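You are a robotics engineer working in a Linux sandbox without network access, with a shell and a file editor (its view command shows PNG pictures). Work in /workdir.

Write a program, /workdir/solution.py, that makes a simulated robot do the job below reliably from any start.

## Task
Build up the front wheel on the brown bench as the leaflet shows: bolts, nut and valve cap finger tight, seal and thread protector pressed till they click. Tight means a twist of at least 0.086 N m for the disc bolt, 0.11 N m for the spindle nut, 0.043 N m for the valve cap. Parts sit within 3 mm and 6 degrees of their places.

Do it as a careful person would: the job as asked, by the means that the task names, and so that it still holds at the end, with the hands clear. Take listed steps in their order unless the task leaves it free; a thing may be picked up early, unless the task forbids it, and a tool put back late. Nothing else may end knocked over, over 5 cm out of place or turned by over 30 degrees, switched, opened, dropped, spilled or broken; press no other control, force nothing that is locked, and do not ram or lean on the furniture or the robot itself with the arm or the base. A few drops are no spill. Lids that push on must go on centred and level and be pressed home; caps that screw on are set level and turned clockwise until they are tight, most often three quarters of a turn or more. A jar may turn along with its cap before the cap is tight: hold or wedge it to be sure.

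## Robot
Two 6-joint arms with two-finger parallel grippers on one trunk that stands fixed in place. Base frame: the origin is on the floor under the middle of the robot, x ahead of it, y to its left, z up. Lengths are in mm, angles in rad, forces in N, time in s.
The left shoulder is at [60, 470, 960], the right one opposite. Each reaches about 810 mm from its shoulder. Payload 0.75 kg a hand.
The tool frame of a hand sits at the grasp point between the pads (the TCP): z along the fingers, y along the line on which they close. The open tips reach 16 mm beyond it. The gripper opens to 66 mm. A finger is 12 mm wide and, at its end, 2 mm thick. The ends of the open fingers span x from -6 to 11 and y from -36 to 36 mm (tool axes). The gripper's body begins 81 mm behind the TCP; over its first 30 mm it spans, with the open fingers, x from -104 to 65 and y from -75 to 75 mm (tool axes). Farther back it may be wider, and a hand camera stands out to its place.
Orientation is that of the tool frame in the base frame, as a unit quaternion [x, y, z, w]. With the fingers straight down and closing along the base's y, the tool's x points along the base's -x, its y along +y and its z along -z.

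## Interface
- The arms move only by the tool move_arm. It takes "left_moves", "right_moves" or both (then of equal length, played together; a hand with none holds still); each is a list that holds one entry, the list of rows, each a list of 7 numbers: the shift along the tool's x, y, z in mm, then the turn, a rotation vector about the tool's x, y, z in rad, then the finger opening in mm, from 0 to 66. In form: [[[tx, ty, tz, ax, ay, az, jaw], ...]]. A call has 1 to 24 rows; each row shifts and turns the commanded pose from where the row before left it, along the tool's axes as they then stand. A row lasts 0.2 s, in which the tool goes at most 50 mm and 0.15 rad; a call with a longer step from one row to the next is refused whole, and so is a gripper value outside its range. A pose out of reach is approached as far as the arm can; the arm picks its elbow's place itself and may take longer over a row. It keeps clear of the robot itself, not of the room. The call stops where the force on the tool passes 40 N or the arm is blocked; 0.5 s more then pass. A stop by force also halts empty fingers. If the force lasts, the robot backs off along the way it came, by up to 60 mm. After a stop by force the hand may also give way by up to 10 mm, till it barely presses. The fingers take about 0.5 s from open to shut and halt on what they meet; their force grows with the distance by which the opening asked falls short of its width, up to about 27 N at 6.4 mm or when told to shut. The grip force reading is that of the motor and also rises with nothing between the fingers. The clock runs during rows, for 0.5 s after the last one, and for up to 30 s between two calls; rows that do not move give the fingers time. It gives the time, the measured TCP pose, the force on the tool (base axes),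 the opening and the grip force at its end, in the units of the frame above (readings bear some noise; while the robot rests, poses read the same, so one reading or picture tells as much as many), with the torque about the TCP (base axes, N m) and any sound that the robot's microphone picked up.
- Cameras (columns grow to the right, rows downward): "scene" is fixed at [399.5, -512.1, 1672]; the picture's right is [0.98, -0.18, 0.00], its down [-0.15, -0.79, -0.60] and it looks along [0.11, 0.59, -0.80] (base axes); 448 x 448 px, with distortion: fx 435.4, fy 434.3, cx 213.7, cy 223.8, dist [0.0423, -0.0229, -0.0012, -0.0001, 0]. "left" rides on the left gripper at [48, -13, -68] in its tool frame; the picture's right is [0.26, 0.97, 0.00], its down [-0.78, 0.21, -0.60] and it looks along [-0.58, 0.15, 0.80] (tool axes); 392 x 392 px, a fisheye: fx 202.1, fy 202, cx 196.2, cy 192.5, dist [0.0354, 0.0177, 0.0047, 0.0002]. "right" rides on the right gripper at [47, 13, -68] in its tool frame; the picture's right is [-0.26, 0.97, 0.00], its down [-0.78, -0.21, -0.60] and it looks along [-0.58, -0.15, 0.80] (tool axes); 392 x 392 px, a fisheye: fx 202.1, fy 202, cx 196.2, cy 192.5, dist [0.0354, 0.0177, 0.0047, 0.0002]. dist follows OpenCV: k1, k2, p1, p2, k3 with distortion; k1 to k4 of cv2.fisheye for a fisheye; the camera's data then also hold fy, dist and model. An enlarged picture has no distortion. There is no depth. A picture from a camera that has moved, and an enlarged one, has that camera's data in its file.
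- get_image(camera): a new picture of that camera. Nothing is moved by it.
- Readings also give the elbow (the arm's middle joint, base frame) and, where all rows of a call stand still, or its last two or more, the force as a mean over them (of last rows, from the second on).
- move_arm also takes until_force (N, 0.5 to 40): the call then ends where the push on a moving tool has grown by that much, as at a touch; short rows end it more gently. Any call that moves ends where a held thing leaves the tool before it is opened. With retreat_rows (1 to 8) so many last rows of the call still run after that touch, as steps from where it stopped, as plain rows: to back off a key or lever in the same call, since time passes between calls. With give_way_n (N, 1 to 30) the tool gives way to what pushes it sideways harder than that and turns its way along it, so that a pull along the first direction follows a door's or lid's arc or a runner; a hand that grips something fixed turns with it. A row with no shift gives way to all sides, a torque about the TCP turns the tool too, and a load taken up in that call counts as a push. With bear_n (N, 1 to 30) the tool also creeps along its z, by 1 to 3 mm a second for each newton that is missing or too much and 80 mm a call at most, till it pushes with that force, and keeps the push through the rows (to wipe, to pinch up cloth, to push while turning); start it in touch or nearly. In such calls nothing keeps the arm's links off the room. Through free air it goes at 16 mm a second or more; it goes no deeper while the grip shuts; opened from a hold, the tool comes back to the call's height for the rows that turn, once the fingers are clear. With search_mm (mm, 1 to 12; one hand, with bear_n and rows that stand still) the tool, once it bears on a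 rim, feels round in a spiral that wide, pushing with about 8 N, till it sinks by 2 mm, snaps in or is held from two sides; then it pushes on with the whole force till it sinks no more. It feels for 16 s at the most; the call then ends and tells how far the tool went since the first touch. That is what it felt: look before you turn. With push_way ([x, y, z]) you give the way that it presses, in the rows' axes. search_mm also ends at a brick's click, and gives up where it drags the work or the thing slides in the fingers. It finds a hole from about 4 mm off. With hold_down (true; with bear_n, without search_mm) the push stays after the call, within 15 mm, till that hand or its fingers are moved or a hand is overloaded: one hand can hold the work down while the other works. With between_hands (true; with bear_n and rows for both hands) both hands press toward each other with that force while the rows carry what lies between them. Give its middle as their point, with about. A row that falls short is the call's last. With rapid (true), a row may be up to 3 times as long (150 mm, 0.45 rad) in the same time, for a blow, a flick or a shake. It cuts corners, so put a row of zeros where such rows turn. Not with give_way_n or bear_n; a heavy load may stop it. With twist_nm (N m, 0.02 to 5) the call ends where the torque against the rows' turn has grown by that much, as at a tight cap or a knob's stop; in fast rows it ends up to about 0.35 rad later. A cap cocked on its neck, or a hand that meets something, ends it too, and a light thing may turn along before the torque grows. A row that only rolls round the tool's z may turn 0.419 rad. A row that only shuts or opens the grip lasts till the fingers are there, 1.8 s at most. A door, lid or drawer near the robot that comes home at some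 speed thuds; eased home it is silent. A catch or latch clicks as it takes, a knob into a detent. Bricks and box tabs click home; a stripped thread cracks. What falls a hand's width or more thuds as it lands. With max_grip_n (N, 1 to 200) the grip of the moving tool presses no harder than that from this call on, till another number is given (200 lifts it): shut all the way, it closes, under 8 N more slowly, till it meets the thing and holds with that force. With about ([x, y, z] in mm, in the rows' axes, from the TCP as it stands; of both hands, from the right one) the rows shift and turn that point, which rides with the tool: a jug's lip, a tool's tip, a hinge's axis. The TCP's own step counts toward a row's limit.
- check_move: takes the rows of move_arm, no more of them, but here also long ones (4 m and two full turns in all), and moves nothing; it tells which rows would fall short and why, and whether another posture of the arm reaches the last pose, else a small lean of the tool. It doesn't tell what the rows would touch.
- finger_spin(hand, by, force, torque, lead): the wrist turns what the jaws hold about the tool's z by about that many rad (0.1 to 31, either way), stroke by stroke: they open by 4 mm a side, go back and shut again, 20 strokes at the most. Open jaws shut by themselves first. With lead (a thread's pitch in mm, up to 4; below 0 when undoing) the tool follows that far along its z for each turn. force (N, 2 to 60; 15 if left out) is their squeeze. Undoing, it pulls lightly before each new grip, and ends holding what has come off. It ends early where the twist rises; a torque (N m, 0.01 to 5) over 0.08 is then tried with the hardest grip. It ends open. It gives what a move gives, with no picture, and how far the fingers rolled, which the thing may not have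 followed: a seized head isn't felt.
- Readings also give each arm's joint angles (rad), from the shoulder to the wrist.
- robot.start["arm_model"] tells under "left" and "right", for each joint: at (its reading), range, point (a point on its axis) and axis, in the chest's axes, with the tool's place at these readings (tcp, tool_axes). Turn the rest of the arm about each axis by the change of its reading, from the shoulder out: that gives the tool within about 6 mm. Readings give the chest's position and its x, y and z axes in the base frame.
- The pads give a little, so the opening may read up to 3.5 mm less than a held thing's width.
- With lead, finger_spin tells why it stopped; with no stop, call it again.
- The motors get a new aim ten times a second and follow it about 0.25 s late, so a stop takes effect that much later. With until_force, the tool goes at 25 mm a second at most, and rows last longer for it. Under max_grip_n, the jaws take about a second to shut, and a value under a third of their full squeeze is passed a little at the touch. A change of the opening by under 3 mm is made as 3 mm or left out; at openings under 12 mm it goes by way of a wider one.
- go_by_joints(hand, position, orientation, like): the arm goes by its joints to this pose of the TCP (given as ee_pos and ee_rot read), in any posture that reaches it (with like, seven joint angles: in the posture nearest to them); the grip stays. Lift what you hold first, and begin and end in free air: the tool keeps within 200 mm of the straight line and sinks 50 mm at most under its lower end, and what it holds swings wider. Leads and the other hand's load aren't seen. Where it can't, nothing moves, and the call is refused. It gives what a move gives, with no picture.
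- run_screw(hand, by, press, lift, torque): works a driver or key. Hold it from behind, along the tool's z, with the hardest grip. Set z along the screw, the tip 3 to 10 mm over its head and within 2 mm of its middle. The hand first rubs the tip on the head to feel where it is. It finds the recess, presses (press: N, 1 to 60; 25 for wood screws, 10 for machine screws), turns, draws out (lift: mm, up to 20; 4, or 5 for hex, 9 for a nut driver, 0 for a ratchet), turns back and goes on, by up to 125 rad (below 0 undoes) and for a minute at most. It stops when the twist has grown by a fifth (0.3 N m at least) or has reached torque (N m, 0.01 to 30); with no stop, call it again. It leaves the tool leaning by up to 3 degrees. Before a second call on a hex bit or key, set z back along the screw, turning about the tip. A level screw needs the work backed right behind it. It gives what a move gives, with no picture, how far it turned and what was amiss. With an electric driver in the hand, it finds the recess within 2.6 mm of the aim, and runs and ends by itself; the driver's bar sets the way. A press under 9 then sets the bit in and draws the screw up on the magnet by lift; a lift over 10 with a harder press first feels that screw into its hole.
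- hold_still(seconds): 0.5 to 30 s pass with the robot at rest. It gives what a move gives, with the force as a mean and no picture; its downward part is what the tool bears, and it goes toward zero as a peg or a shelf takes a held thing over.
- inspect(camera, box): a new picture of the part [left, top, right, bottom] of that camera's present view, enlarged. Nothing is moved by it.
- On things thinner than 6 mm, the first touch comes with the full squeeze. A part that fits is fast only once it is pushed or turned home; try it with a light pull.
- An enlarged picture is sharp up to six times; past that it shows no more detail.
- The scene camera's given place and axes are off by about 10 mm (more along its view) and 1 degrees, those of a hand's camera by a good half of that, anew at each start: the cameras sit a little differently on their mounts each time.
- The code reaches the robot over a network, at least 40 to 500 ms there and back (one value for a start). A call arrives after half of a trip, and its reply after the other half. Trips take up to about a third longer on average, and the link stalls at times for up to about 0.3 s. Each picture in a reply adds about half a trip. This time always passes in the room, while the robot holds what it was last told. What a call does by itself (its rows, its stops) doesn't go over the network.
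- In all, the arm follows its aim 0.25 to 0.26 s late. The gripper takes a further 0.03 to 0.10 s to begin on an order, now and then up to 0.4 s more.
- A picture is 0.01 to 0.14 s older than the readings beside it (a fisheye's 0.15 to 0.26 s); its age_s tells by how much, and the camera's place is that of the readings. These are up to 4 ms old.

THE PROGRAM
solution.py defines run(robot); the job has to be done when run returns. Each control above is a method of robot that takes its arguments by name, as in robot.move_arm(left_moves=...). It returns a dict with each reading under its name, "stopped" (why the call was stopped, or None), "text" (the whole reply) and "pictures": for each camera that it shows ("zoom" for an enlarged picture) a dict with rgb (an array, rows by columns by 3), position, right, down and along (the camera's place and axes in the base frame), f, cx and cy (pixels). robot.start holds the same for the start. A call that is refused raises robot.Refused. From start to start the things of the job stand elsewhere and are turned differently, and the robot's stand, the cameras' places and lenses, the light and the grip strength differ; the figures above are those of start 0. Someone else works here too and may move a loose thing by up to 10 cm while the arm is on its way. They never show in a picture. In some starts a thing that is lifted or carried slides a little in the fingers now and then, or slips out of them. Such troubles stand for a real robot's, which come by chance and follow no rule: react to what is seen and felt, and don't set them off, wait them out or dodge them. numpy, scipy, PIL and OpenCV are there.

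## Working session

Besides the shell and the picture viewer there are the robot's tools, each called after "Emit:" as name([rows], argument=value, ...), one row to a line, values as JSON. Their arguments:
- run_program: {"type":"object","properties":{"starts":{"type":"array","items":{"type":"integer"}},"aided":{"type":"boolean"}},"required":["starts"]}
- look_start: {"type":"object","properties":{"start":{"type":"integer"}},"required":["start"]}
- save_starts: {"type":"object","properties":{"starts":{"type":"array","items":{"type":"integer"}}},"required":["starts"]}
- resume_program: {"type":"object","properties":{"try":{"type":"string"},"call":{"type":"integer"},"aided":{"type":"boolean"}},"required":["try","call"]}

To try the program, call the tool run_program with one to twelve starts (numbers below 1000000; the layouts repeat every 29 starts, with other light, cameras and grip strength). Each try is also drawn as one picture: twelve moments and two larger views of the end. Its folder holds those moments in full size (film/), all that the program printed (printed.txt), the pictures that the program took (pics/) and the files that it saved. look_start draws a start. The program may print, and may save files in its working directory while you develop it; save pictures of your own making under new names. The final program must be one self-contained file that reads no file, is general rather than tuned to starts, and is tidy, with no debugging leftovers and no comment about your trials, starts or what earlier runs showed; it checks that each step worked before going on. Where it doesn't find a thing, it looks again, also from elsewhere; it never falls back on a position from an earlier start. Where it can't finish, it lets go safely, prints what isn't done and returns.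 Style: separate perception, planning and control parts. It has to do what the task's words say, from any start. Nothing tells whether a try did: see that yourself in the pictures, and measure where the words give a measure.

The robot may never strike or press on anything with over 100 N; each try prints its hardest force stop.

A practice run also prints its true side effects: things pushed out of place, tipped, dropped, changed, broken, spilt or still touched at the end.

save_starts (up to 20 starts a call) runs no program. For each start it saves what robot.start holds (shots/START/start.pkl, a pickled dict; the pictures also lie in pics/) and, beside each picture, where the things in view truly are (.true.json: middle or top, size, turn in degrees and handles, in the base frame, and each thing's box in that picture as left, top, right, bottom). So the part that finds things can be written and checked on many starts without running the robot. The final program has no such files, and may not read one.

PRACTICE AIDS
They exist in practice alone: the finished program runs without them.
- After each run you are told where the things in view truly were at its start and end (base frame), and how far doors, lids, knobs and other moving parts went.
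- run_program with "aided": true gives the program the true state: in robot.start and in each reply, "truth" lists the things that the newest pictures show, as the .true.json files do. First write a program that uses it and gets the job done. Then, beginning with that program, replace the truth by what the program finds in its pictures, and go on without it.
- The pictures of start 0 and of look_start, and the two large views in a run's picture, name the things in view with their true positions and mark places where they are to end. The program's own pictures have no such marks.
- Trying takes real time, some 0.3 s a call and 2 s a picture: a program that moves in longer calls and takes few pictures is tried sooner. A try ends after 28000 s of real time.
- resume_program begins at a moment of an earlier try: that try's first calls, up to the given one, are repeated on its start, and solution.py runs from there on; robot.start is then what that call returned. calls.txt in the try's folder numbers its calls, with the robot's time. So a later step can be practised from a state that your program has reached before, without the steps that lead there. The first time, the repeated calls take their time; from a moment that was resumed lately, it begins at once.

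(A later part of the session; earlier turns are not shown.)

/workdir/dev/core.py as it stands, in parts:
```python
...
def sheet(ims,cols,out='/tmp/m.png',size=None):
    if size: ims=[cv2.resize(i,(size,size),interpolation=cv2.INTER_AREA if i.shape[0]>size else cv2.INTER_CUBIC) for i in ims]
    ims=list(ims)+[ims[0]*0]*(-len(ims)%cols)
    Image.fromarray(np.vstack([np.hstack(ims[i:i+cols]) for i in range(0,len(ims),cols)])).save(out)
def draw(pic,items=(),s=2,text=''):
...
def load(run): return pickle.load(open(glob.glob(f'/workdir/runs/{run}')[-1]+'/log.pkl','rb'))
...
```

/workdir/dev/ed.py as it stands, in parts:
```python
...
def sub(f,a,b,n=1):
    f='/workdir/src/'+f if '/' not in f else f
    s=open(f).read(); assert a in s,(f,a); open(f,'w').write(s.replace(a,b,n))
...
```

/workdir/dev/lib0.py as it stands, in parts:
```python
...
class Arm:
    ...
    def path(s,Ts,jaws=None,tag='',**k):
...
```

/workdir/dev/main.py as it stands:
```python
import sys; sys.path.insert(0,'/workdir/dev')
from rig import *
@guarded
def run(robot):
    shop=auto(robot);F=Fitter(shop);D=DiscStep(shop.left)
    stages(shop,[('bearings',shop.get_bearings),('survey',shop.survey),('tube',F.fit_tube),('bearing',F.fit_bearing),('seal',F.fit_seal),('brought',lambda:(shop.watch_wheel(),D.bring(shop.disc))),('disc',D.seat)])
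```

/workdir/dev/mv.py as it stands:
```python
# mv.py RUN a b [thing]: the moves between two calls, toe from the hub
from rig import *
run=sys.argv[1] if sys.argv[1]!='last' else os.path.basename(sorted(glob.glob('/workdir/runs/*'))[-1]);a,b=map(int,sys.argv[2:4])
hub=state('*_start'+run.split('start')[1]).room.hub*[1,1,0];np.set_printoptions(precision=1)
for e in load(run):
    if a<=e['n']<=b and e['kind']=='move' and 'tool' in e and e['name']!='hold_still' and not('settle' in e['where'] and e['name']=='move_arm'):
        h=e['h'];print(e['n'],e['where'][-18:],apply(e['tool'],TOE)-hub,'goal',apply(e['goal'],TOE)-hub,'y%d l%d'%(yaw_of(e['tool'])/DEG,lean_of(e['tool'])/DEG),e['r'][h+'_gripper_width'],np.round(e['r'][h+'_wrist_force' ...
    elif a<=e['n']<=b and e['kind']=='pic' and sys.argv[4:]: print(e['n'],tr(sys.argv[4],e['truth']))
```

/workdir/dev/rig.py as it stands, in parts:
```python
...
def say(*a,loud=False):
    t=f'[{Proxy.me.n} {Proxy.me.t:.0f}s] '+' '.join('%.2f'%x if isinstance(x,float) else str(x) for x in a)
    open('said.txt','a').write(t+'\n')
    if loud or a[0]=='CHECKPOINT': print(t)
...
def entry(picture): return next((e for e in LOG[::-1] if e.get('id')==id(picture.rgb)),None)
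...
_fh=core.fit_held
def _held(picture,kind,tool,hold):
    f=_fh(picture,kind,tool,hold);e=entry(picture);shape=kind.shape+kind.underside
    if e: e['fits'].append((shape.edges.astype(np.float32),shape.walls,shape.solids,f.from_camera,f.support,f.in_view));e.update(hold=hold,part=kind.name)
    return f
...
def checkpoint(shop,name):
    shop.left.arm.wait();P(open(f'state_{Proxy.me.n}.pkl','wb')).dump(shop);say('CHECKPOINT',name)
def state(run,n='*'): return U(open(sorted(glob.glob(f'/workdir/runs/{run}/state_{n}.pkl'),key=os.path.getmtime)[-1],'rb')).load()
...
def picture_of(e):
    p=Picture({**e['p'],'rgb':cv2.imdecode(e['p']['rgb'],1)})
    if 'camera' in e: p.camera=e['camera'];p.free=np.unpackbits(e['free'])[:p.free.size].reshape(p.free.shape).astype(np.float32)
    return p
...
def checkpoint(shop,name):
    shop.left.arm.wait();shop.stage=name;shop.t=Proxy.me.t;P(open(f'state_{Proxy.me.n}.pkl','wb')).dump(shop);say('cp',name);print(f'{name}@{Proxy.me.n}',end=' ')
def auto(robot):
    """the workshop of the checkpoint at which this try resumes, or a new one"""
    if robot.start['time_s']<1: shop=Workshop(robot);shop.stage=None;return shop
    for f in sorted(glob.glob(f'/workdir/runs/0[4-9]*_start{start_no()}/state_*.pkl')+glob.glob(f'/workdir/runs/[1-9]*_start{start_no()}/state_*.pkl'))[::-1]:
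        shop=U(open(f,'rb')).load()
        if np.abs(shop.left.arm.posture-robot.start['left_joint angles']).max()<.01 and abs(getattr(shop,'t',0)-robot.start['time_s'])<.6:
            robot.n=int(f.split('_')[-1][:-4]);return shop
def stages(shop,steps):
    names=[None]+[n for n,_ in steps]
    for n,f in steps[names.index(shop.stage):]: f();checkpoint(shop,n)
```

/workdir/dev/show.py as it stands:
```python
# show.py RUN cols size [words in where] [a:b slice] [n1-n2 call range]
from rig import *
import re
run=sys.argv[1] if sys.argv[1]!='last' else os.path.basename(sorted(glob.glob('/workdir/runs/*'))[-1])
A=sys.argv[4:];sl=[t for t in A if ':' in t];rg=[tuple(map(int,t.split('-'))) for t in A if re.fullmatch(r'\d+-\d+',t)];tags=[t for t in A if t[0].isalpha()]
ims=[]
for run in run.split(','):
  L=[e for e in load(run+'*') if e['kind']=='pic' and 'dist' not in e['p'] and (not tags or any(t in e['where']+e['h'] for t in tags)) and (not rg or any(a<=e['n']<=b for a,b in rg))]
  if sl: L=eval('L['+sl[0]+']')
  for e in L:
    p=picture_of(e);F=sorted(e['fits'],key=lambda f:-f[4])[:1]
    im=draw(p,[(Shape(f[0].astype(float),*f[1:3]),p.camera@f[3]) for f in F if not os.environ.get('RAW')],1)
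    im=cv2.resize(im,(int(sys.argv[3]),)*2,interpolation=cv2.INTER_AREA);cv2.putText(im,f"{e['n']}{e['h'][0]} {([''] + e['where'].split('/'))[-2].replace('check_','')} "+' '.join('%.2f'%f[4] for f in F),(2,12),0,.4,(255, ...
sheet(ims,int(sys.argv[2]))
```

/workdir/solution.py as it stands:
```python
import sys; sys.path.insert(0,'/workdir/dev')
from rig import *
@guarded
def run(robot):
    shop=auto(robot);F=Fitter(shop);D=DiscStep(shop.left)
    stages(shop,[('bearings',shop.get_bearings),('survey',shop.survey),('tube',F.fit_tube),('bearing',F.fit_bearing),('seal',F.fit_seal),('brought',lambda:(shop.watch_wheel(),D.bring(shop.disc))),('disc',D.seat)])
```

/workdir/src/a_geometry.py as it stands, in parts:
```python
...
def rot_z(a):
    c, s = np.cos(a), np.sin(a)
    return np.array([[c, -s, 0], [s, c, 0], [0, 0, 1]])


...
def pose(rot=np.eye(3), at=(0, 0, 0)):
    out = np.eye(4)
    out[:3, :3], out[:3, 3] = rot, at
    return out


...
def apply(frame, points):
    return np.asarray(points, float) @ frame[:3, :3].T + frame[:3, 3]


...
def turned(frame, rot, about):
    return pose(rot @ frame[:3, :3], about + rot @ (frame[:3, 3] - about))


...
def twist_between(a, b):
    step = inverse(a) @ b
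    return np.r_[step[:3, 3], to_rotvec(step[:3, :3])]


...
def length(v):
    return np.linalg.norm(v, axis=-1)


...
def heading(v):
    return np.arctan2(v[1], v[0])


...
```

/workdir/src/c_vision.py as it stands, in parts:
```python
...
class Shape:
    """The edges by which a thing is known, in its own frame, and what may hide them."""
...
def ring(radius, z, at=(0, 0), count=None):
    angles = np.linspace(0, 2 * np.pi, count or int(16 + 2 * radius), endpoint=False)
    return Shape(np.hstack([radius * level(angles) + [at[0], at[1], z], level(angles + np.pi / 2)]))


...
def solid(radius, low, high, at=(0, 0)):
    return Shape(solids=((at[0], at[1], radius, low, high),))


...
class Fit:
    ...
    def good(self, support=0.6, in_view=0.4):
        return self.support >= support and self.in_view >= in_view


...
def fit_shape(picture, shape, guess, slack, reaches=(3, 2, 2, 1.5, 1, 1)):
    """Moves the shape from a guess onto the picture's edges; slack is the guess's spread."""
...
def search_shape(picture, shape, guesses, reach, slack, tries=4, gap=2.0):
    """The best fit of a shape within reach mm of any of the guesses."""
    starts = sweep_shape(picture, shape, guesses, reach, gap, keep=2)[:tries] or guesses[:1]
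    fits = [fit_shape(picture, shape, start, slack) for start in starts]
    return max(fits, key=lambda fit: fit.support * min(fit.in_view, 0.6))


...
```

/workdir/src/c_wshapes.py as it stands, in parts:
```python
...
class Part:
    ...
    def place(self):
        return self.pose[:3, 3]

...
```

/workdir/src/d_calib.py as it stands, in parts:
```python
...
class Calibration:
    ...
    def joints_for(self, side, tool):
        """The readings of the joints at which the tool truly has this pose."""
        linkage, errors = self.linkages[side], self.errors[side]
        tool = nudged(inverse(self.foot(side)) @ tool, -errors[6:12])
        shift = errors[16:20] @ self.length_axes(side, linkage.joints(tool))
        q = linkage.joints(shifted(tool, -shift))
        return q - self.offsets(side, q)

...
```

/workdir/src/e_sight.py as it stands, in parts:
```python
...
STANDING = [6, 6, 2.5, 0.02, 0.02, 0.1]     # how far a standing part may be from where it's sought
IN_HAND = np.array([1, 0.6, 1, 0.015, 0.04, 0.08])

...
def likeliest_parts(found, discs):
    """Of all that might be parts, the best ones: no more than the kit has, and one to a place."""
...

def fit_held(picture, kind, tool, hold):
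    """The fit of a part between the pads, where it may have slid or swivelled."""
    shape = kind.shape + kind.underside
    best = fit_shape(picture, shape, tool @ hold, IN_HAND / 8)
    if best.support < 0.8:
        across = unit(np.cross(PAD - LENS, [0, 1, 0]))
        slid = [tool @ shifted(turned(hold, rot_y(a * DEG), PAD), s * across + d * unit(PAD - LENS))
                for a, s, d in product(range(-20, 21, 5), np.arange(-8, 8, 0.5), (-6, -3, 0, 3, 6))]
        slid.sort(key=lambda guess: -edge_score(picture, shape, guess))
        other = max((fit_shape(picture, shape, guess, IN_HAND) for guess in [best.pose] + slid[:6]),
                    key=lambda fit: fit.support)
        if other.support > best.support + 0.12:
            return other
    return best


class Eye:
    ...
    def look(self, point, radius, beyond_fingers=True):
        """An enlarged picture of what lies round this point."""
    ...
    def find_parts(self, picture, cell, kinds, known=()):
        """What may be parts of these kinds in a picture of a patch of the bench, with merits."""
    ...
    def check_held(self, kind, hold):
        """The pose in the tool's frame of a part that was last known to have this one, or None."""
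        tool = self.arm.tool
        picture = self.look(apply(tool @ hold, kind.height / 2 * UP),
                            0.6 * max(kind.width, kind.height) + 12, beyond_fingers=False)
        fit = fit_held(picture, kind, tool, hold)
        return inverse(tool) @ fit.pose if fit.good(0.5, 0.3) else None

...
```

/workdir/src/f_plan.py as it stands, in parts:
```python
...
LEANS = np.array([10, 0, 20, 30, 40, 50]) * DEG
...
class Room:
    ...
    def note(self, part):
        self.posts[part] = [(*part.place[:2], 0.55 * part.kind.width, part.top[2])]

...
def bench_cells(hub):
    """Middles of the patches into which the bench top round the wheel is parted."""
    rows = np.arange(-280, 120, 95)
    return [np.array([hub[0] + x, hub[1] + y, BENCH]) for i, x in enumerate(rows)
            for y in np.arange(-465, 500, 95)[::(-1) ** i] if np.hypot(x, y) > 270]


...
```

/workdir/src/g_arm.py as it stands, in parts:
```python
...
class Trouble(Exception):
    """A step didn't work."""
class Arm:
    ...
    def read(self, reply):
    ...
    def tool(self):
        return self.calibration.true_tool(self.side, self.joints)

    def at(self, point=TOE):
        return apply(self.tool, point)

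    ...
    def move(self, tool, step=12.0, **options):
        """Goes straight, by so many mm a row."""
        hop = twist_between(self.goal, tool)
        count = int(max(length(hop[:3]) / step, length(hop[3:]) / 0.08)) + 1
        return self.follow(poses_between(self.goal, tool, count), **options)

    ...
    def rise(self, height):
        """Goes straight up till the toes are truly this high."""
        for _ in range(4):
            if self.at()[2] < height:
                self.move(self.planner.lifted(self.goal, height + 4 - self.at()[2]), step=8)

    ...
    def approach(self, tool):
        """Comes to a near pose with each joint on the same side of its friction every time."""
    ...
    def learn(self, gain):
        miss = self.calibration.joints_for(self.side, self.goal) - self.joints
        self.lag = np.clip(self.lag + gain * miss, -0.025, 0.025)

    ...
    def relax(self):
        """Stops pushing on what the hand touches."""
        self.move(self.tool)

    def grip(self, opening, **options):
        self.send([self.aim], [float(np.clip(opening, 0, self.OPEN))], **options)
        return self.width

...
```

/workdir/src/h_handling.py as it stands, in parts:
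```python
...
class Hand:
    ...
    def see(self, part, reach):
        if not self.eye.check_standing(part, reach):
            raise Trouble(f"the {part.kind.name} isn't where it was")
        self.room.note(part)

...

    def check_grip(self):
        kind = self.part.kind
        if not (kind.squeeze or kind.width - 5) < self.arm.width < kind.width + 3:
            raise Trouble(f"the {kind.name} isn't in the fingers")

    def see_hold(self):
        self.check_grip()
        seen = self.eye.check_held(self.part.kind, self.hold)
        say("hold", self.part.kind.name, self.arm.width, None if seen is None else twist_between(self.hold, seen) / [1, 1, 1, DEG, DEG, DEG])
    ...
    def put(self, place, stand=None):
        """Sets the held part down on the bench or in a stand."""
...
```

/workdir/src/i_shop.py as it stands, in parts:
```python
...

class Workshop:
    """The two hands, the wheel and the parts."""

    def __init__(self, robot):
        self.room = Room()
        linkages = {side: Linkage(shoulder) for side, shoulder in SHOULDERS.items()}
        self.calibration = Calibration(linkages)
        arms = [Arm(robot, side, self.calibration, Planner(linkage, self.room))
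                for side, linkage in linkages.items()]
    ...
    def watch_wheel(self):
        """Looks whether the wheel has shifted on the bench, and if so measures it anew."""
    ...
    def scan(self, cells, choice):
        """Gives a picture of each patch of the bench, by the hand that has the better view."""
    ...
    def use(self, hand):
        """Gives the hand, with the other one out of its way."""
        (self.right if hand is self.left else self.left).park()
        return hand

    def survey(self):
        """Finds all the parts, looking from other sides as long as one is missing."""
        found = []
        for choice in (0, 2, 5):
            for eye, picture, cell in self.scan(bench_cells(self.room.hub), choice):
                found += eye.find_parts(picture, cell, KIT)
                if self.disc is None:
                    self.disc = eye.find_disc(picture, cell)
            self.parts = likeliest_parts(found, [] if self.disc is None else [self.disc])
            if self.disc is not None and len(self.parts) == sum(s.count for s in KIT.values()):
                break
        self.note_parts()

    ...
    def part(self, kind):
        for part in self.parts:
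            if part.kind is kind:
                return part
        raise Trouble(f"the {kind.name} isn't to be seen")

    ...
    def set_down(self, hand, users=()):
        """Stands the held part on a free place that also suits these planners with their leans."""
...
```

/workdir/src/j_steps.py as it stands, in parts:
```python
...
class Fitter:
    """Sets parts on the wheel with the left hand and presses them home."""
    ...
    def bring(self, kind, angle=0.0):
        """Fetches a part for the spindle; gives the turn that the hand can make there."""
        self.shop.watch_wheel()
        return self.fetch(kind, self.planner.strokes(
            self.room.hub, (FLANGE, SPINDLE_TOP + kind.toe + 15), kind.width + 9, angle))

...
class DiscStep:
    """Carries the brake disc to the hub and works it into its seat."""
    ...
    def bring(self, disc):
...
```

View /tmp/m.png

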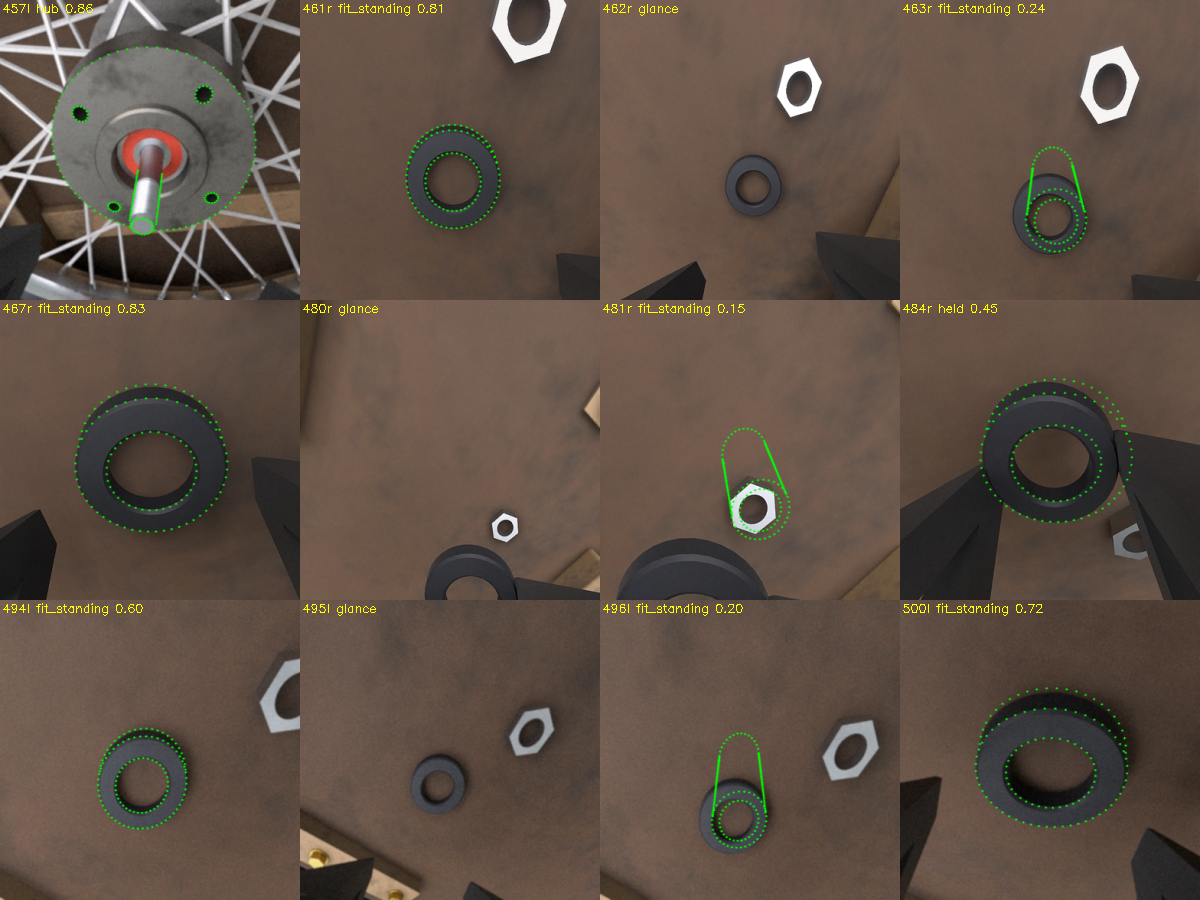

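```bash
cd /workdir/dev && python3 - <<'EOF'
from rig import *
e=[e for e in load('051_start6') if e['kind']=='pic' and e['n']==484][0]
p=picture_of(e);tool=e['tool'];hold=e['hold']
res=[]
for sx in (1,1.02,1.04,1.06,1.08,1.1):
  for sy in (0.8,0.82,0.84,0.86,0.88):
    sh=ring(18.3, 7.5) + ring(10.9, 7.5) + ring(18.3, 0)
    sh=Shape(sh.edges*[sx,sy,1,sx,sy,1])+solid(15,0,7.5)
    f=fit_shape(p,sh,tool@hold,IN_HAND)
    res.append((f.support,sx,sy,twist_between(tool@hold,f.pose)[:3],sh,f))
res.sort(key=lambda r:-r[0])
for r in res[:5]: print(r[:4])
sheet([draw(p,[(res[0][4],res[0][5].pose)],2)],1,size=600)
EOF
```

```text
(np.float64(0.9145299145299145), 1, 0.88, array([ 1.02, -0.93, -2.14]))
(np.float64(0.8362068965517241), 1, 0.86, array([-0.02, -0.67, -0.88]))
(np.float64(0.8103448275862069), 1.02, 0.86, array([-0.1 , -0.67, -0.88]))
(np.float64(0.7948717948717948), 1.04, 0.88, array([ 0.85, -0.88, -2.16]))
(np.float64(0.7863247863247863), 1.02, 0.88, array([ 0.88, -0.86, -2.11]))
```

View /tmp/m.png

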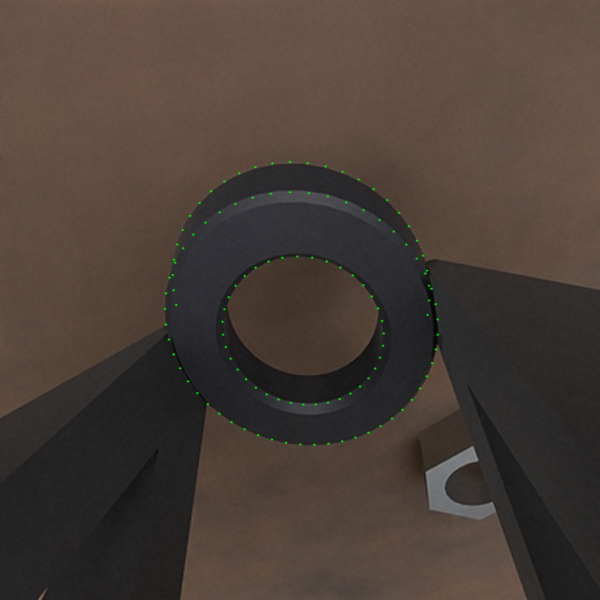

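```bash
cd /workdir/dev && python3 - <<'EOF'
from ed import *
put('c_vision.py','''
    def narrowed(self, factor):
        """The same shape squashed along y."""
        return Shape(self.edges * np.tile([1, factor, 1], 2), (),
                     tuple((x, y, factor * r, low, high) for x, y, r, low, high in self.solids))
''',after='__add__',cls='Shape')
sub('e_sight.py','''def fit_held(picture, kind, tool, hold):
    """The fit of a part between the pads, where it may have slid or swivelled."""
    shape = kind.shape + kind.underside
''','''def fit_held(picture, shape, tool, hold):
    """The fit of a part between the pads, where it may have slid or swivelled."""
''')
sub('e_sight.py','''        fit = fit_held(picture, kind, tool, hold)
''','''        shape = kind.shape + kind.underside
        if kind.squeeze:
            shape = shape.narrowed(min(1, (self.arm.width + 1.6) / kind.width))
        fit = fit_held(picture, shape, tool, hold)
''')
sub('/workdir/dev/rig.py','''def _held(picture,kind,tool,hold):
    f=_fh(picture,kind,tool,hold);e=entry(picture);shape=kind.shape+kind.underside''','''def _held(picture,shape,tool,hold):
    f=_fh(picture,shape,tool,hold);e=entry(picture)''')
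sub('/workdir/dev/rig.py','e.update(hold=hold,part=kind.name)','e.update(hold=hold)')
put('h_handling.py','''
    def check_grip(self):
        """A hard part shows in the opening; a soft one has to be seen."""
        kind = self.part.kind
        if not (self.eye.check_held(kind, self.hold) is not None if kind.squeeze
                else kind.width - 5 < self.arm.width < kind.width + 3):
            raise Trouble(f"the {kind.name} isn't in the fingers")
''',cls='Hand')
put('g_arm.py','''
    def settle(self, tool, point=TOE, side=0.7, height=1.2):
        """Corrects the command, in free air, till the point is about that near to its place."""
        far = length(twist_between(self.goal, tool) * [1, 1, 1, 100, 100, 100]) > 3
        if (far or self.push.any()) and self.move(tool, step=8):
            return False
        for slack in (1, 1, 1.1, 1.25, 1.4, 1.6, 1.8, 2, 2.5, 3):
            if self.approach(tool):
                return False
            miss = self.at(point) - apply(tool, point)
            if max(length(miss[:2]) / side, abs(miss[2]) / height,
                   length(twist_between(self.tool, tool)[3:]) / DEG) < slack:
                return True
            self.learn(0.9 if length(miss) > 1.5 else 0.5)
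        return False
''',cls='Arm')
import re
for f in ('h_handling.py','j_steps.py'):
    s=open('/workdir/src/'+f).read();s=re.sub(r',\s+tries=\d\)',')',s);open('/workdir/src/'+f,'w').write(s)
EOF
grep -n "tries" ../src/[g-j]*.py; python3 - <<'EOF'
import sys;sys.path.insert(0,'/workdir/dev')
from rig import *
np.set_printoptions(precision=1)
for e in load('051_start6'):
    if 498<=e['n']<=518 and e['kind']=='move' and 'q' in e and e['name']!='hold_still':
        sh=state('050_start6',454);qg=sh.calibration.joints_for('left',e['goal'])
        print(e['n'],e['name'][:4],'miss',(e['q']-qg)*1e3,'aim',(e['aim']-qg)*1e3,'lag',e['lag']*1e3)
EOF
```

```text
498 move miss [ -0.4   8.2 -19.6   2.3  12.8   7.8] aim [ 0.3 -5.1  2.3 -0.1 -7.3  2.2] lag [-0.2  4.6  0.7 -1.5 -0.6  4.3]
501 move miss [  3.9  -0.8 -14.8   1.8  29.5  12. ] aim [  6.4 -55.6  10.7   6.    8.2   6.8] lag [-0.2  4.6  0.7 -1.5 -0.6  4.3]
502 go_b miss [ 2.1  3.3 -9.3 -3.6 -3.4  9.9] aim [ -2.4  -2.7 -19.3  -3.4  -5.8   1.7] lag [-0.2  4.6  0.7 -1.5 -0.6  4.3]
503 move miss [  3.7 -10.1   9.1   6.7   7.1   4.9] aim [  6.  -55.1   9.1   6.1   9.3   6.4] lag [-1.7  3.1  7.6  1.9  3.  -4.3]
504 go_b miss [-2.4 -0.5  4.6  3.4 -0.8 -0.4] aim [ -3.8  -4.2 -12.5   0.   -2.2  -6.9] lag [-1.7  3.1  7.6  1.9  3.  -4.3]
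505 move miss [ 6.7 -4.   6.2  4.  20.   9.9] aim [  6.  -55.1   9.1   6.1   9.3   6.4] lag [ 0.9  5.1  1.9 -1.   4.2 -3.6]
506 go_b miss [-0.5  5.  -0.2  2.5  4.8 -8. ] aim [ -1.3  -2.2 -18.1  -2.9  -1.   -6.2] lag [ 0.9  5.1  1.9 -1.   4.2 -3.6]
507 move miss [ 7.7 -3.5 -3.7  0.5 15.4 10.8] aim [  6.  -55.1   9.1   6.1   9.3   6.4] lag [ 1.7  2.1  0.5 -3.1  0.5  4. ]
508 go_b miss [ 0.4  2.9 -3.7 -0.  -0.2  2.3] aim [ -0.5  -5.2 -19.5  -5.   -4.8   1.4] lag [ 1.7  2.1  0.5 -3.1  0.5  4. ]
509 move miss [-0.8  0.3 -4.9 -0.5 -4.8  0.7] aim [  1.   -5.2 -19.5  -2.4  -4.7   2. ] lag [ 1.7  2.1  0.5 -3.1  0.5  4. ]
510 move miss [ 0.4 -6.7 -0.7  5.1 14.4  2.7] aim [  6.1 -55.2   9.1   6.1   9.3   6.4] lag [ 1.7  2.1  0.5 -3.1  0.5  4. ]
511 go_b miss [ 1.  -2.2  2.6 -2.6 -7.9  3.7] aim [ -0.5  -5.2 -19.5  -5.   -4.7   1.4] lag [ 1.7  2.1  0.5 -3.1  0.5  4. ]
512 move miss [ 0.1 -1.9  2.8  4.9 17.9  1.2] aim [  6.1 -55.2   9.1   6.1   9.3   6.4] lag [ 1.2  5.6 -3.5 -0.7  8.1  1. ]
513 go_b miss [  1.   12.1 -21.2   1.9  16.4   3.1] aim [ -1.   -1.7 -23.5  -2.6   2.9  -1.6] lag [ 1.2  5.6 -3.5 -0.7  8.1  1. ]
514 move miss [  4.5 -16.3  14.6  -0.2  10.7   5.9] aim [  6.1 -55.2   9.1   6.1   9.3   6.4] lag [ 0.9  0.4  6.2 -1.5  0.2 -0.4]
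515 go_b miss [ 1.4 -1.5  7.8 -0.1 -5.3  0.1] aim [ -1.3  -6.9 -13.8  -3.4  -5.   -3. ] lag [ 0.9  0.4  6.2 -1.5  0.2 -0.4]
516 move miss [  5.    2.5 -12.5  -0.2  29.2   6.2] aim [  6.1 -55.2   9.1   6.1   9.3   6.4] lag [ 0.4  2.   1.4 -1.4  3.2 -0.2]
517 go_b miss [ 0.9 -1.1 -4.  -1.9 -9.7  0.1] aim [ -1.7  -5.2 -18.6  -3.3  -2.   -2.8] lag [ 0.4  2.   1.4 -1.4  3.2 -0.2]
518 move miss [  1.    1.9 -10.5  -6.6  -1.3   4.2] aim [ -1.7  -5.2 -18.6  -3.3  -2.   -2.8] lag [-0.   4.6  3.4  0.5 12.4  0.1]
```

```bash
cd /workdir && cp dev/main.py solution.py
```

```text
(no output)
```

Emit:
resume_program(try="050_start6", call=454, aided=true)

```text
start 6: the program ran to its end; ended at 739 s after 49 calls; force stops 0; side effects: none; picture: runs/052_start6/film.png
truly, at the start (base frame, mm): long distance tube middle [470.0, -223.0, 770.0], turned 148.0 degrees; ball bearing middle [420.0, -159.0, 746.0], turned 71.0 degrees; brake disc middle [352.0, 667.0, 758.0], turned -84.0 degrees; short collar middle [620.0, -208.0, 751.0], turned -56.0 degrees; spindle washer middle [260.0, -59.0, 755.0], turned -85.0 degrees; dust seal middle [405.0, -87.0, 744.0], turned 180.0 degrees; disc bolt middle [255.0, -227.0, 758.0], turned -88.0 degrees; disc bolt middle [295.0, -226.0, 758.0], turned -88.0 degrees; disc bolt middle [335.0, -225.0, 758.0], turned -88.0 degrees; disc bolt middle [375.0, -224.0, 758.0], turned -88.0 degrees; spindle nut middle [355.0, -68.0, 745.0], turned -102.0 degrees; thread protector middle [273.0, 350.0, 748.0], turned -121.0 degrees; valve cap middle [265.0, 175.0, 748.0], turned -121.0 degrees; bolt block middle [315.0, -225.0, 750.0], turned -88.0 degrees; washer peg middle [260.0, -59.0, 749.0], turned -85.0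 degrees; red plug middle [426.0, -378.0, 746.0], turned -90.0 degrees
truly, at the end (base frame, mm): ball bearing middle [555.0, 230.0, 856.0], turned 145.0 degrees; brake disc middle [352.0, 667.0, 758.0], turned -84.0 degrees; short collar middle [620.0, -208.0, 751.0], turned -56.0 degrees; spindle washer middle [260.0, -59.0, 755.0], turned -85.0 degrees; dust seal middle [252.0, -147.0, 744.0], turned -138.0 degrees; disc bolt middle [255.0, -227.0, 758.0], turned -88.0 degrees; disc bolt middle [295.0, -226.0, 758.0], turned -88.0 degrees; disc bolt middle [335.0, -225.0, 758.0], turned -88.0 degrees; disc bolt middle [375.0, -224.0, 758.0], turned -88.0 degrees; spindle nut middle [355.0, -68.0, 745.0], turned -102.0 degrees; thread protector middle [273.0, 350.0, 748.0], turned -121.0 degrees; valve cap middle [265.0, 175.0, 748.0], turned -121.0 degrees; washer peg middle [260.0, -59.0, 749.0], turned -85.0 degrees; bolt block middle [315.0, -225.0, 750.0], turned -88.0 degrees; red plug middle [426.0, -378.0, 746.0], turned -90.0 degrees; green plug middle [426.0, -476.0, 746.0], turned -90.0 degrees
[503 739s] see:53 < take:81 < fetch:127 < fetch:22 < bring:18 < fit_seal:117 < stages:98 < run:6 Trouble("the dust seal isn't where it was")
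```

```bash
cd /workdir/dev && tail -20 ../runs/052_start6/said.txt && python3 show.py 052_start6 4 250 485-510 && python3 mv.py 052_start6 490 560 seal| tail -40
```

```text
[457 668s] wheel [0.33 0.03 0.  ] 0.11 0.84
[475 693s] >> t_seal/bring/fetch/fetch/ferry/take/grip stopped in row 1 (right hand): the held thing left the tool; the commanded pose  
[487 713s] hold dust seal 28.60 [-0.32 -0.24 -1.57 -0.24 -2.24 -0.01]
[491 719s] put dust seal [ 0.51  0.66 -0.87]
[503 739s] see:53 < take:81 < fetch:127 < fetch:22 < bring:18 < fit_seal:117 < stages:98 < run:6 Trouble("the dust seal isn't where it was")
[503 739s] end; cpu 15
490 et_down/put/settle [-223.  -354.1  746.7] goal [-223.2 -353.7  747.6] y51 l7 28.6 [-7. -8.  5.]  
491 /set_down/put/move [-222.7 -353.   741.7] goal [-223.2 -353.7  741.6] y51 l8 28.6 [-5. -7.  4.]  
492 wn/put/let_go/grip [-222.4 -353.   740.9] goal [-223.2 -353.7  741.6] y51 l7 45.6 [-8. -9.  3.]  
493 t/let_go/rise/move [-222.7 -351.6  762.5] goal [-223.2 -353.7  762.2] y51 l8 45.6 [  1.  -1. -10.]  
494 ch/use/park/travel [-200.  -694.5  999.4] goal [-199.8 -694.5 1000. ] y0 l9 45.6 [10. -0.  3.]  
495 /take/hover/travel [-223.8 -353.7  820.8] goal [-221.6 -346.6  821.3] y-65 l19 48.9 [-10.  24.   1.]  
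497 [([338.0, -122.0, 744.0], -145.0, 0, [740.0, 747.0])]
498 [([338.0, -122.0, 744.0], -145.0, 0, [740.0, 747.0])]
499 [([338.0, -122.0, 744.0], -145.0, 0, [740.0, 747.0])]
500 /take/hover/travel [-221.  -353.5  821.1] goal [-220.8 -346.8  821.3] y-65 l20 48.9 [ 2. -4.  2.]  
501 g/fetch/fetch/take [-222.3 -348.   756.6] goal [-220.8 -346.8  756.3] y-65 l19 48.9 [ 2. -6.  3.]  
503 [([252.0, -147.0, 744.0], -138.0, 0, [740.0, 747.0])]
```

View /tmp/m.png

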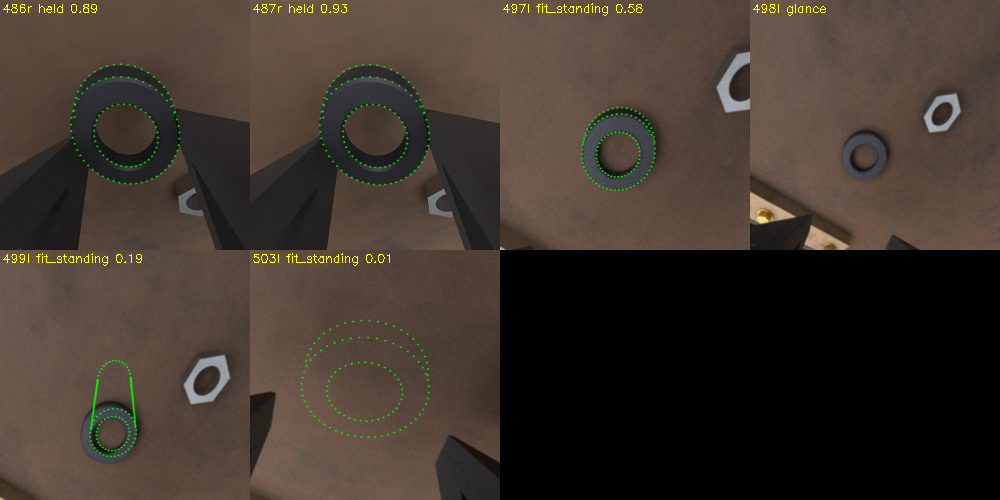

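```bash
cd /workdir/dev && python3 - <<'EOF'
from ed import *
put('g_arm.py','''
class Lost(Trouble):
    """A part isn't where it was thought to be."""

    def __init__(self, part, where):
        super().__init__(f"the {part.kind.name} isn't {where}")
        self.part = part
''',after='Trouble')
sub('h_handling.py','''raise Trouble(f"the {part.kind.name} isn't where it was")''','''raise Lost(part, "where it was")''')
put('h_handling.py','''
    def holds(self):
        """A hard part shows in the opening; a soft one has to be seen."""
        kind = self.part.kind
        if kind.squeeze:
            return self.eye.check_held(kind, self.hold) is not None
        return kind.width - 5 < self.arm.width < kind.width + 3
''',after='take',cls='Hand')
put('h_handling.py','''
    def check_grip(self):
        if not self.holds():
            raise Lost(self.part, "in the fingers")
''',cls='Hand')
put('i_shop.py','''
    def seek(self, part):
        """Looks for a part again, near its last place first and then all over the bench."""
        others = [other for other in self.parts if other is not part]
        cells = sorted(bench_cells(self.room.hub), key=lambda cell: length(cell - part.place))
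        self.room.posts.pop(part, None)
        for some, choice in ((cells[:9], 0), (cells[9:], 0), (cells, 2), (cells, 5)):
            found = [item for eye, picture, cell in self.scan(some, choice)
                     for item in eye.find_parts(picture, cell, KIT, others)]
            for seen in likeliest_parts(found, []):
                if seen.kind is part.kind:
                    part.pose, part.landmark = seen.pose, None
                    self.room.forget(part.place)
                    self.room.note(part)
                    say("found again", part.kind.name, part.place)
                    return
        raise Trouble(f"the {part.kind.name} isn't to be seen")
''',after='note_parts',cls='Workshop')
put('i_shop.py','''
    def recover(self, trouble):
        """Clears the hands after a step went wrong, and finds what has gone astray."""
        lost = [trouble.part] if isinstance(trouble, Lost) else []
        for hand in self.hands:
            if hand.part is not None and not hand.holds():
                lost.append(hand.part)
                hand.part = None
            hand.withdraw()
            if hand.part is not None:
                self.set_down(self.use(hand), [(self.left.planner, LEANS)])
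        for part in set(lost):
            self.seek(part)
''',after='seek',cls='Workshop')
put('h_handling.py','''
    def withdraw(self):
        """Lifts the hand away from whatever it was at."""
        arm = self.arm
        arm.weight = 0.0
        arm.relax()
        if self.part is None:
            arm.load = ()
            arm.grip(arm.width + 9)
        arm.rise(SPINDLE_TOP + 20 + (self.part.kind.toe if self.part else 0))
        if self.part is None:
            arm.grip(arm.OPEN)
''',after='let_go',cls='Hand')
put('f_plan.py','''
    def forget(self, place):
        """Drops the parts that were noted at this place."""
        self.posts = {thing: posts for thing, posts in self.posts.items()
                      if not (isinstance(thing, Part) and length(thing.place - place) < 15)}
''',after='note',cls='Room')
put('e_sight.py','''
    def check_height(self, part, low, high):
        """Finds how high on its axis a part sits, and how its flats are turned."""
        kind, heights = part.kind, np.arange(low, high, 0.5)
        picture = self.look(part.middle + (heights.mean() - part.place[2]) * UP,
                            0.6 * max(kind.width, kind.height + high - low) + 8)
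        turns = np.arange(-6, 6) * 5 * DEG if kind.flats else [0]
        guesses = [pose(rot_z(a), [*part.place[:2], z]) for a, z in product(turns, heights)]
        fit = search_shape(picture, kind.shape, guesses, 0.5, SEATED, tries=8)
        say("height", kind.name, fit.pose[:3, 3] - part.place * [1, 1, 0], heading(fit.pose[:3, 0]) / DEG, fit.support, fit.in_view)
        if fit.good(0.45):
            top, eye = apply(fit.pose, kind.height * UP), picture.camera[:3, 3]
            slope = (eye - top)[2] / length((eye - top)[:2])
            z = eye[2] - slope * length((eye - part.place)[:2]) - kind.height
            part.pose = pose(rot_z(heading(fit.pose[:3, 0])), [*part.place[:2], z])
        return fit.good(0.45)
''',after='check_held',cls='Eye')
sub('e_sight.py','IN_HAND =','SEATED = [1, 1, 1, 0.01, 0.01, 0.1]\nIN_HAND =')
EOF
cat >> /workdir/src/j_steps.py <<'EOF'
EOF
cat > /workdir/dev/main.py <<'EOF'
import sys; sys.path.insert(0,'/workdir/dev')
from rig import *
@guarded
def run(robot):
    shop=auto(robot);F=Fitter(shop);D=DiscStep(shop.left)
    stages(shop,[('bearings',shop.get_bearings),('survey',shop.survey),('tube',F.fit_tube),('bearing',F.fit_bearing),('seal',F.fit_seal),('brought',lambda:(shop.watch_wheel(),D.bring(shop.disc))),('disc',D.seat)])
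EOF
python3 - <<'EOF'
s=open('/workdir/dev/rig.py').read()
s=s.replace("    for n,f in steps[names.index(shop.stage):]: f();checkpoint(shop,n)\n","""    for n,f in steps[names.index(shop.stage):]:
        for k in range(3):
            try: f();break
            except Lost as e:
                say('TROUBLE',n,e,loud=True)
                if k==2: raise
                shop.recover(e)
        checkpoint(shop,n)
""")
open('/workdir/dev/rig.py','w').write(s)
EOF
cp /workdir/dev/main.py /workdir/solution.py
```

```text
(no output)
```

Emit:
run_program(starts=[0,6,11,15], aided=true)

```text
start 0: the program ran to its end; ended at 872 s after 614 calls; force stops 0; side effects: fw disc is still touched; picture: runs/053_start0/film.png
truly, at the start (base frame, mm): long distance tube middle [605.0, -216.0, 770.0], turned 5.0 degrees; ball bearing middle [557.0, -161.0, 746.0], turned -123.0 degrees; brake disc middle [609.0, 601.0, 758.0], turned -96.0 degrees; short collar middle [415.0, -240.0, 751.0], turned -30.0 degrees; spindle washer middle [407.0, -109.0, 755.0], turned -89.0 degrees; dust seal middle [467.0, -157.0, 744.0], turned 0.0 degrees; disc bolt middle [477.0, -286.0, 758.0], turned -83.0 degrees; disc bolt middle [516.0, -282.0, 758.0], turned -83.0 degrees; disc bolt middle [556.0, -277.0, 758.0], turned -83.0 degrees; disc bolt middle [596.0, -273.0, 758.0], turned -83.0 degrees; spindle nut middle [413.0, -48.0, 745.0], turned -99.0 degrees; thread protector middle [409.0, 464.0, 748.0], turned -111.0 degrees; valve cap middle [412.0, -11.0, 748.0], turned -55.0 degrees; washer peg middle [407.0, -109.0, 749.0], turned -89.0 degrees; bolt block middle [536.0, -280.0, 750.0], turned -83.0 degrees; red lead middle [479.0, -450.0, 743.0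]
truly, at the end (base frame, mm): brake disc middle [674.0, 540.0, 908.0], turned -140.0 degrees; short collar middle [415.0, -240.0, 751.0], turned -30.0 degrees; spindle washer middle [407.0, -109.0, 755.0], turned -89.0 degrees; dust seal middle [705.0, 180.0, 866.0], turned -32.0 degrees; disc bolt middle [477.0, -286.0, 758.0], turned -83.0 degrees; disc bolt middle [516.0, -282.0, 758.0], turned -83.0 degrees; disc bolt middle [556.0, -277.0, 758.0], turned -83.0 degrees; disc bolt middle [596.0, -273.0, 758.0], turned -83.0 degrees; spindle nut middle [413.0, -48.0, 745.0], turned -99.0 degrees; thread protector middle [409.0, 464.0, 748.0], turned -111.0 degrees; valve cap middle [412.0, -11.0, 748.0], turned -55.0 degrees; disc rest middle [610.0, 604.0, 748.0], turned -10.0 degrees; red lead middle [479.0, -450.0, 743.0]; green lead middle [479.0, -549.0, 743.0]; red plug middle [576.0, -474.0, 746.0], turned -90.0 degrees; green plug middle [576.0, -526.0, 746.0], turned -90.0 degrees
bearings@85 survey@248 tube@365 bearing@467 seal@588 [614 872s] travel:143 < bring:161 < <lambda>:6 < stages:100 < run:6 Trouble('the left arm was stopped on its way: stopped in row 24 (left hand): the arm was blocked; the commanded pose is now the measured one')

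start 6: the program ran to its end; ended at 1195 s after 878 calls; force stops 0; side effects: none; picture: runs/053_start6/film.png
truly, at the start (base frame, mm): long distance tube middle [470.0, -223.0, 770.0], turned 148.0 degrees; ball bearing middle [420.0, -159.0, 746.0], turned 71.0 degrees; brake disc middle [352.0, 667.0, 758.0], turned -84.0 degrees; short collar middle [620.0, -208.0, 751.0], turned -56.0 degrees; spindle washer middle [260.0, -59.0, 755.0], turned -85.0 degrees; dust seal middle [405.0, -87.0, 744.0], turned 180.0 degrees; disc bolt middle [255.0, -227.0, 758.0], turned -88.0 degrees; disc bolt middle [295.0, -226.0, 758.0], turned -88.0 degrees; disc bolt middle [335.0, -225.0, 758.0], turned -88.0 degrees; disc bolt middle [375.0, -224.0, 758.0], turned -88.0 degrees; spindle nut middle [355.0, -68.0, 745.0], turned -102.0 degrees; thread protector middle [273.0, 350.0, 748.0], turned -121.0 degrees; valve cap middle [265.0, 175.0, 748.0], turned -121.0 degrees; bolt block middle [315.0, -225.0, 750.0], turned -88.0 degrees; washer peg middle [260.0, -59.0, 749.0], turned -85.0 degrees; red plug middle [426.0, -378.0, 746.0], turned -90.0 degrees
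truly, at the end (base frame, mm): ball bearing middle [556.0, 229.0, 856.0], turned -142.0 degrees; brake disc middle [556.0, 230.0, 867.0], turned 179.0 degrees; short collar middle [620.0, -208.0, 751.0], turned -56.0 degrees; spindle washer middle [260.0, -59.0, 755.0], turned -85.0 degrees; dust seal middle [556.0, 229.0, 866.0], turned -47.0 degrees; disc bolt middle [255.0, -227.0, 758.0], turned -88.0 degrees; disc bolt middle [295.0, -226.0, 758.0], turned -88.0 degrees; disc bolt middle [335.0, -225.0, 758.0], turned -88.0 degrees; disc bolt middle [375.0, -224.0, 758.0], turned -88.0 degrees; spindle nut middle [355.0, -68.0, 745.0], turned -102.0 degrees; thread protector middle [273.0, 350.0, 748.0], turned -121.0 degrees; valve cap middle [265.0, 175.0, 748.0], turned -121.0 degrees; bench wheel middle [556.0, 229.0, 826.0], turned -90.0 degrees; green plug middle [426.0, -476.0, 746.0], turned -90.0 degrees; green lead middle [329.0, -499.0, 743.0]; red plug middle [426.0, -424.0, 746.0], turned -90.0 degrees
bearings@85 survey@244 tube@324 [367 518s] TROUBLE bearing the ball bearing isn't where it was
bearing@546 seal@652 brought@692 [878 1195s] seat:195 < stages:100 < run:6 Trouble("the brake disc doesn't sit in its seat")

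start 11: the program ran to its end; ended at 541 s after 429 calls; force stops 0; side effects: fw bearing is still touched; picture: runs/053_start11/film.png
truly, at the start (base frame, mm): long distance tube middle [635.0, -215.0, 770.0], turned 125.0 degrees; ball bearing middle [292.0, -279.0, 746.0], turned 17.0 degrees; brake disc middle [521.0, 628.0, 758.0], turned -65.0 degrees; short collar middle [297.0, -214.0, 751.0], turned -90.0 degrees; spindle washer middle [411.0, -122.0, 755.0], turned -90.0 degrees; dust seal middle [353.0, -149.0, 744.0], turned -101.0 degrees; disc bolt middle [355.0, -269.0, 758.0], turned -92.0 degrees; disc bolt middle [395.0, -271.0, 758.0], turned -92.0 degrees; disc bolt middle [435.0, -272.0, 758.0], turned -92.0 degrees; disc bolt middle [475.0, -274.0, 758.0], turned -92.0 degrees; spindle nut middle [328.0, -27.0, 745.0], turned -109.0 degrees; thread protector middle [335.0, 341.0, 748.0], turned -82.0 degrees; valve cap middle [309.0, 24.0, 748.0], turned -85.0 degrees; bolt block middle [415.0, -271.0, 750.0], turned -92.0 degrees; washer peg middle [411.0, -122.0, 749.0], turned -90.0 degrees; red lead middle [379.0, -450.0, 743.0]
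truly, at the end (base frame, mm): ball bearing middle [293.0, -275.0, 828.0], turned 28.0 degrees; brake disc middle [521.0, 628.0, 758.0], turned -65.0 degrees; short collar middle [297.0, -214.0, 751.0], turned -90.0 degrees; spindle washer middle [411.0, -122.0, 755.0], turned -90.0 degrees; dust seal middle [353.0, -149.0, 744.0], turned -101.0 degrees; disc bolt middle [355.0, -269.0, 758.0], turned -92.0 degrees; disc bolt middle [395.0, -271.0, 758.0], turned -92.0 degrees; disc bolt middle [435.0, -272.0, 758.0], turned -92.0 degrees; spindle nut middle [328.0, -27.0, 745.0], turned -109.0 degrees; thread protector middle [335.0, 341.0, 748.0], turned -82.0 degrees; valve cap middle [309.0, 24.0, 748.0], turned -85.0 degrees; bolt block middle [415.0, -271.0, 750.0], turned -92.0 degrees; washer peg middle [411.0, -122.0, 749.0], turned -90.0 degrees; red lead middle [379.0, -450.0, 743.0]; red plug middle [476.0, -428.0, 746.0], turned -90.0 degrees; red plug middle [476.0, -474.0, 746.0], turned -90.0 degrees
bearings@91 survey@257 tube@340 [364 456s] TROUBLE bearing the ball bearing isn't in the fingers
[429 541s] set_down:175 < ferry:165 < fetch:156 < fetch:22 < bring:18 < fit_bearing:98 < stages:100 < run:6 Trouble('there is no free place on the bench')

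start 15: the program ran to its end; ended at 810 s after 639 calls; force stops 0; side effects: none; picture: runs/053_start15/film.png
truly, at the start (base frame, mm): long distance tube middle [386.0, -248.0, 770.0], turned 176.0 degrees; ball bearing middle [677.0, -89.0, 746.0], turned -81.0 degrees; brake disc middle [555.0, 645.0, 758.0], turned -93.0 degrees; short collar middle [647.0, -213.0, 751.0], turned -44.0 degrees; spindle washer middle [359.0, -21.0, 755.0], turned -105.0 degrees; dust seal middle [387.0, -166.0, 744.0], turned -64.0 degrees; disc bolt middle [462.0, -173.0, 758.0], turned -88.0 degrees; disc bolt middle [502.0, -171.0, 758.0], turned -88.0 degrees; disc bolt middle [542.0, -169.0, 758.0], turned -88.0 degrees; disc bolt middle [582.0, -168.0, 758.0], turned -88.0 degrees; spindle nut middle [491.0, -65.0, 745.0], turned -98.0 degrees; thread protector middle [369.0, 528.0, 748.0], turned -84.0 degrees; valve cap middle [352.0, 125.0, 748.0], turned -54.0 degrees; washer peg middle [359.0, -21.0, 749.0], turned -105.0 degrees; bolt block middle [522.0, -170.0, 750.0], turned -88.0 degrees; red lead middle [429.0, -400.0, 743.0]
truly, at the end (base frame, mm): long distance tube middle [655.0, 230.0, 820.0], turned -132.0 degrees; ball bearing middle [677.0, -89.0, 746.0], turned -81.0 degrees; brake disc middle [555.0, 645.0, 758.0], turned -93.0 degrees; short collar middle [647.0, -213.0, 751.0], turned -44.0 degrees; spindle washer middle [359.0, -21.0, 755.0], turned -105.0 degrees; dust seal middle [387.0, -166.0, 744.0], turned -64.0 degrees; disc bolt middle [462.0, -173.0, 758.0], turned -88.0 degrees; disc bolt middle [502.0, -171.0, 758.0], turned -88.0 degrees; disc bolt middle [542.0, -169.0, 758.0], turned -88.0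 degrees; disc bolt middle [582.0, -168.0, 758.0], turned -88.0 degrees; spindle nut middle [491.0, -65.0, 745.0], turned -98.0 degrees; thread protector middle [369.0, 528.0, 748.0], turned -84.0 degrees; valve cap middle [352.0, 125.0, 748.0], turned -54.0 degrees; bolt block middle [522.0, -170.0, 750.0], turned -88.0 degrees; bench wheel middle [655.0, 230.0, 826.0], turned -90.0 degrees; red plug middle [526.0, -378.0, 746.0], turned -90.0 degrees
bearings@85 survey@244 tube@327 [334 401s] TROUBLE bearing the ball bearing isn't where it was
[593 749s] TROUBLE bearing the ball bearing isn't where it was
[639 810s] TROUBLE bearing the ball bearing isn't where it was
[639 810s] see:53 < take:77 < ferry:164 < fetch:156 < fetch:22 < bring:18 < fit_bearing:98 < stages:100 < run:6 Lost("the ball bearing isn't where it was")
```

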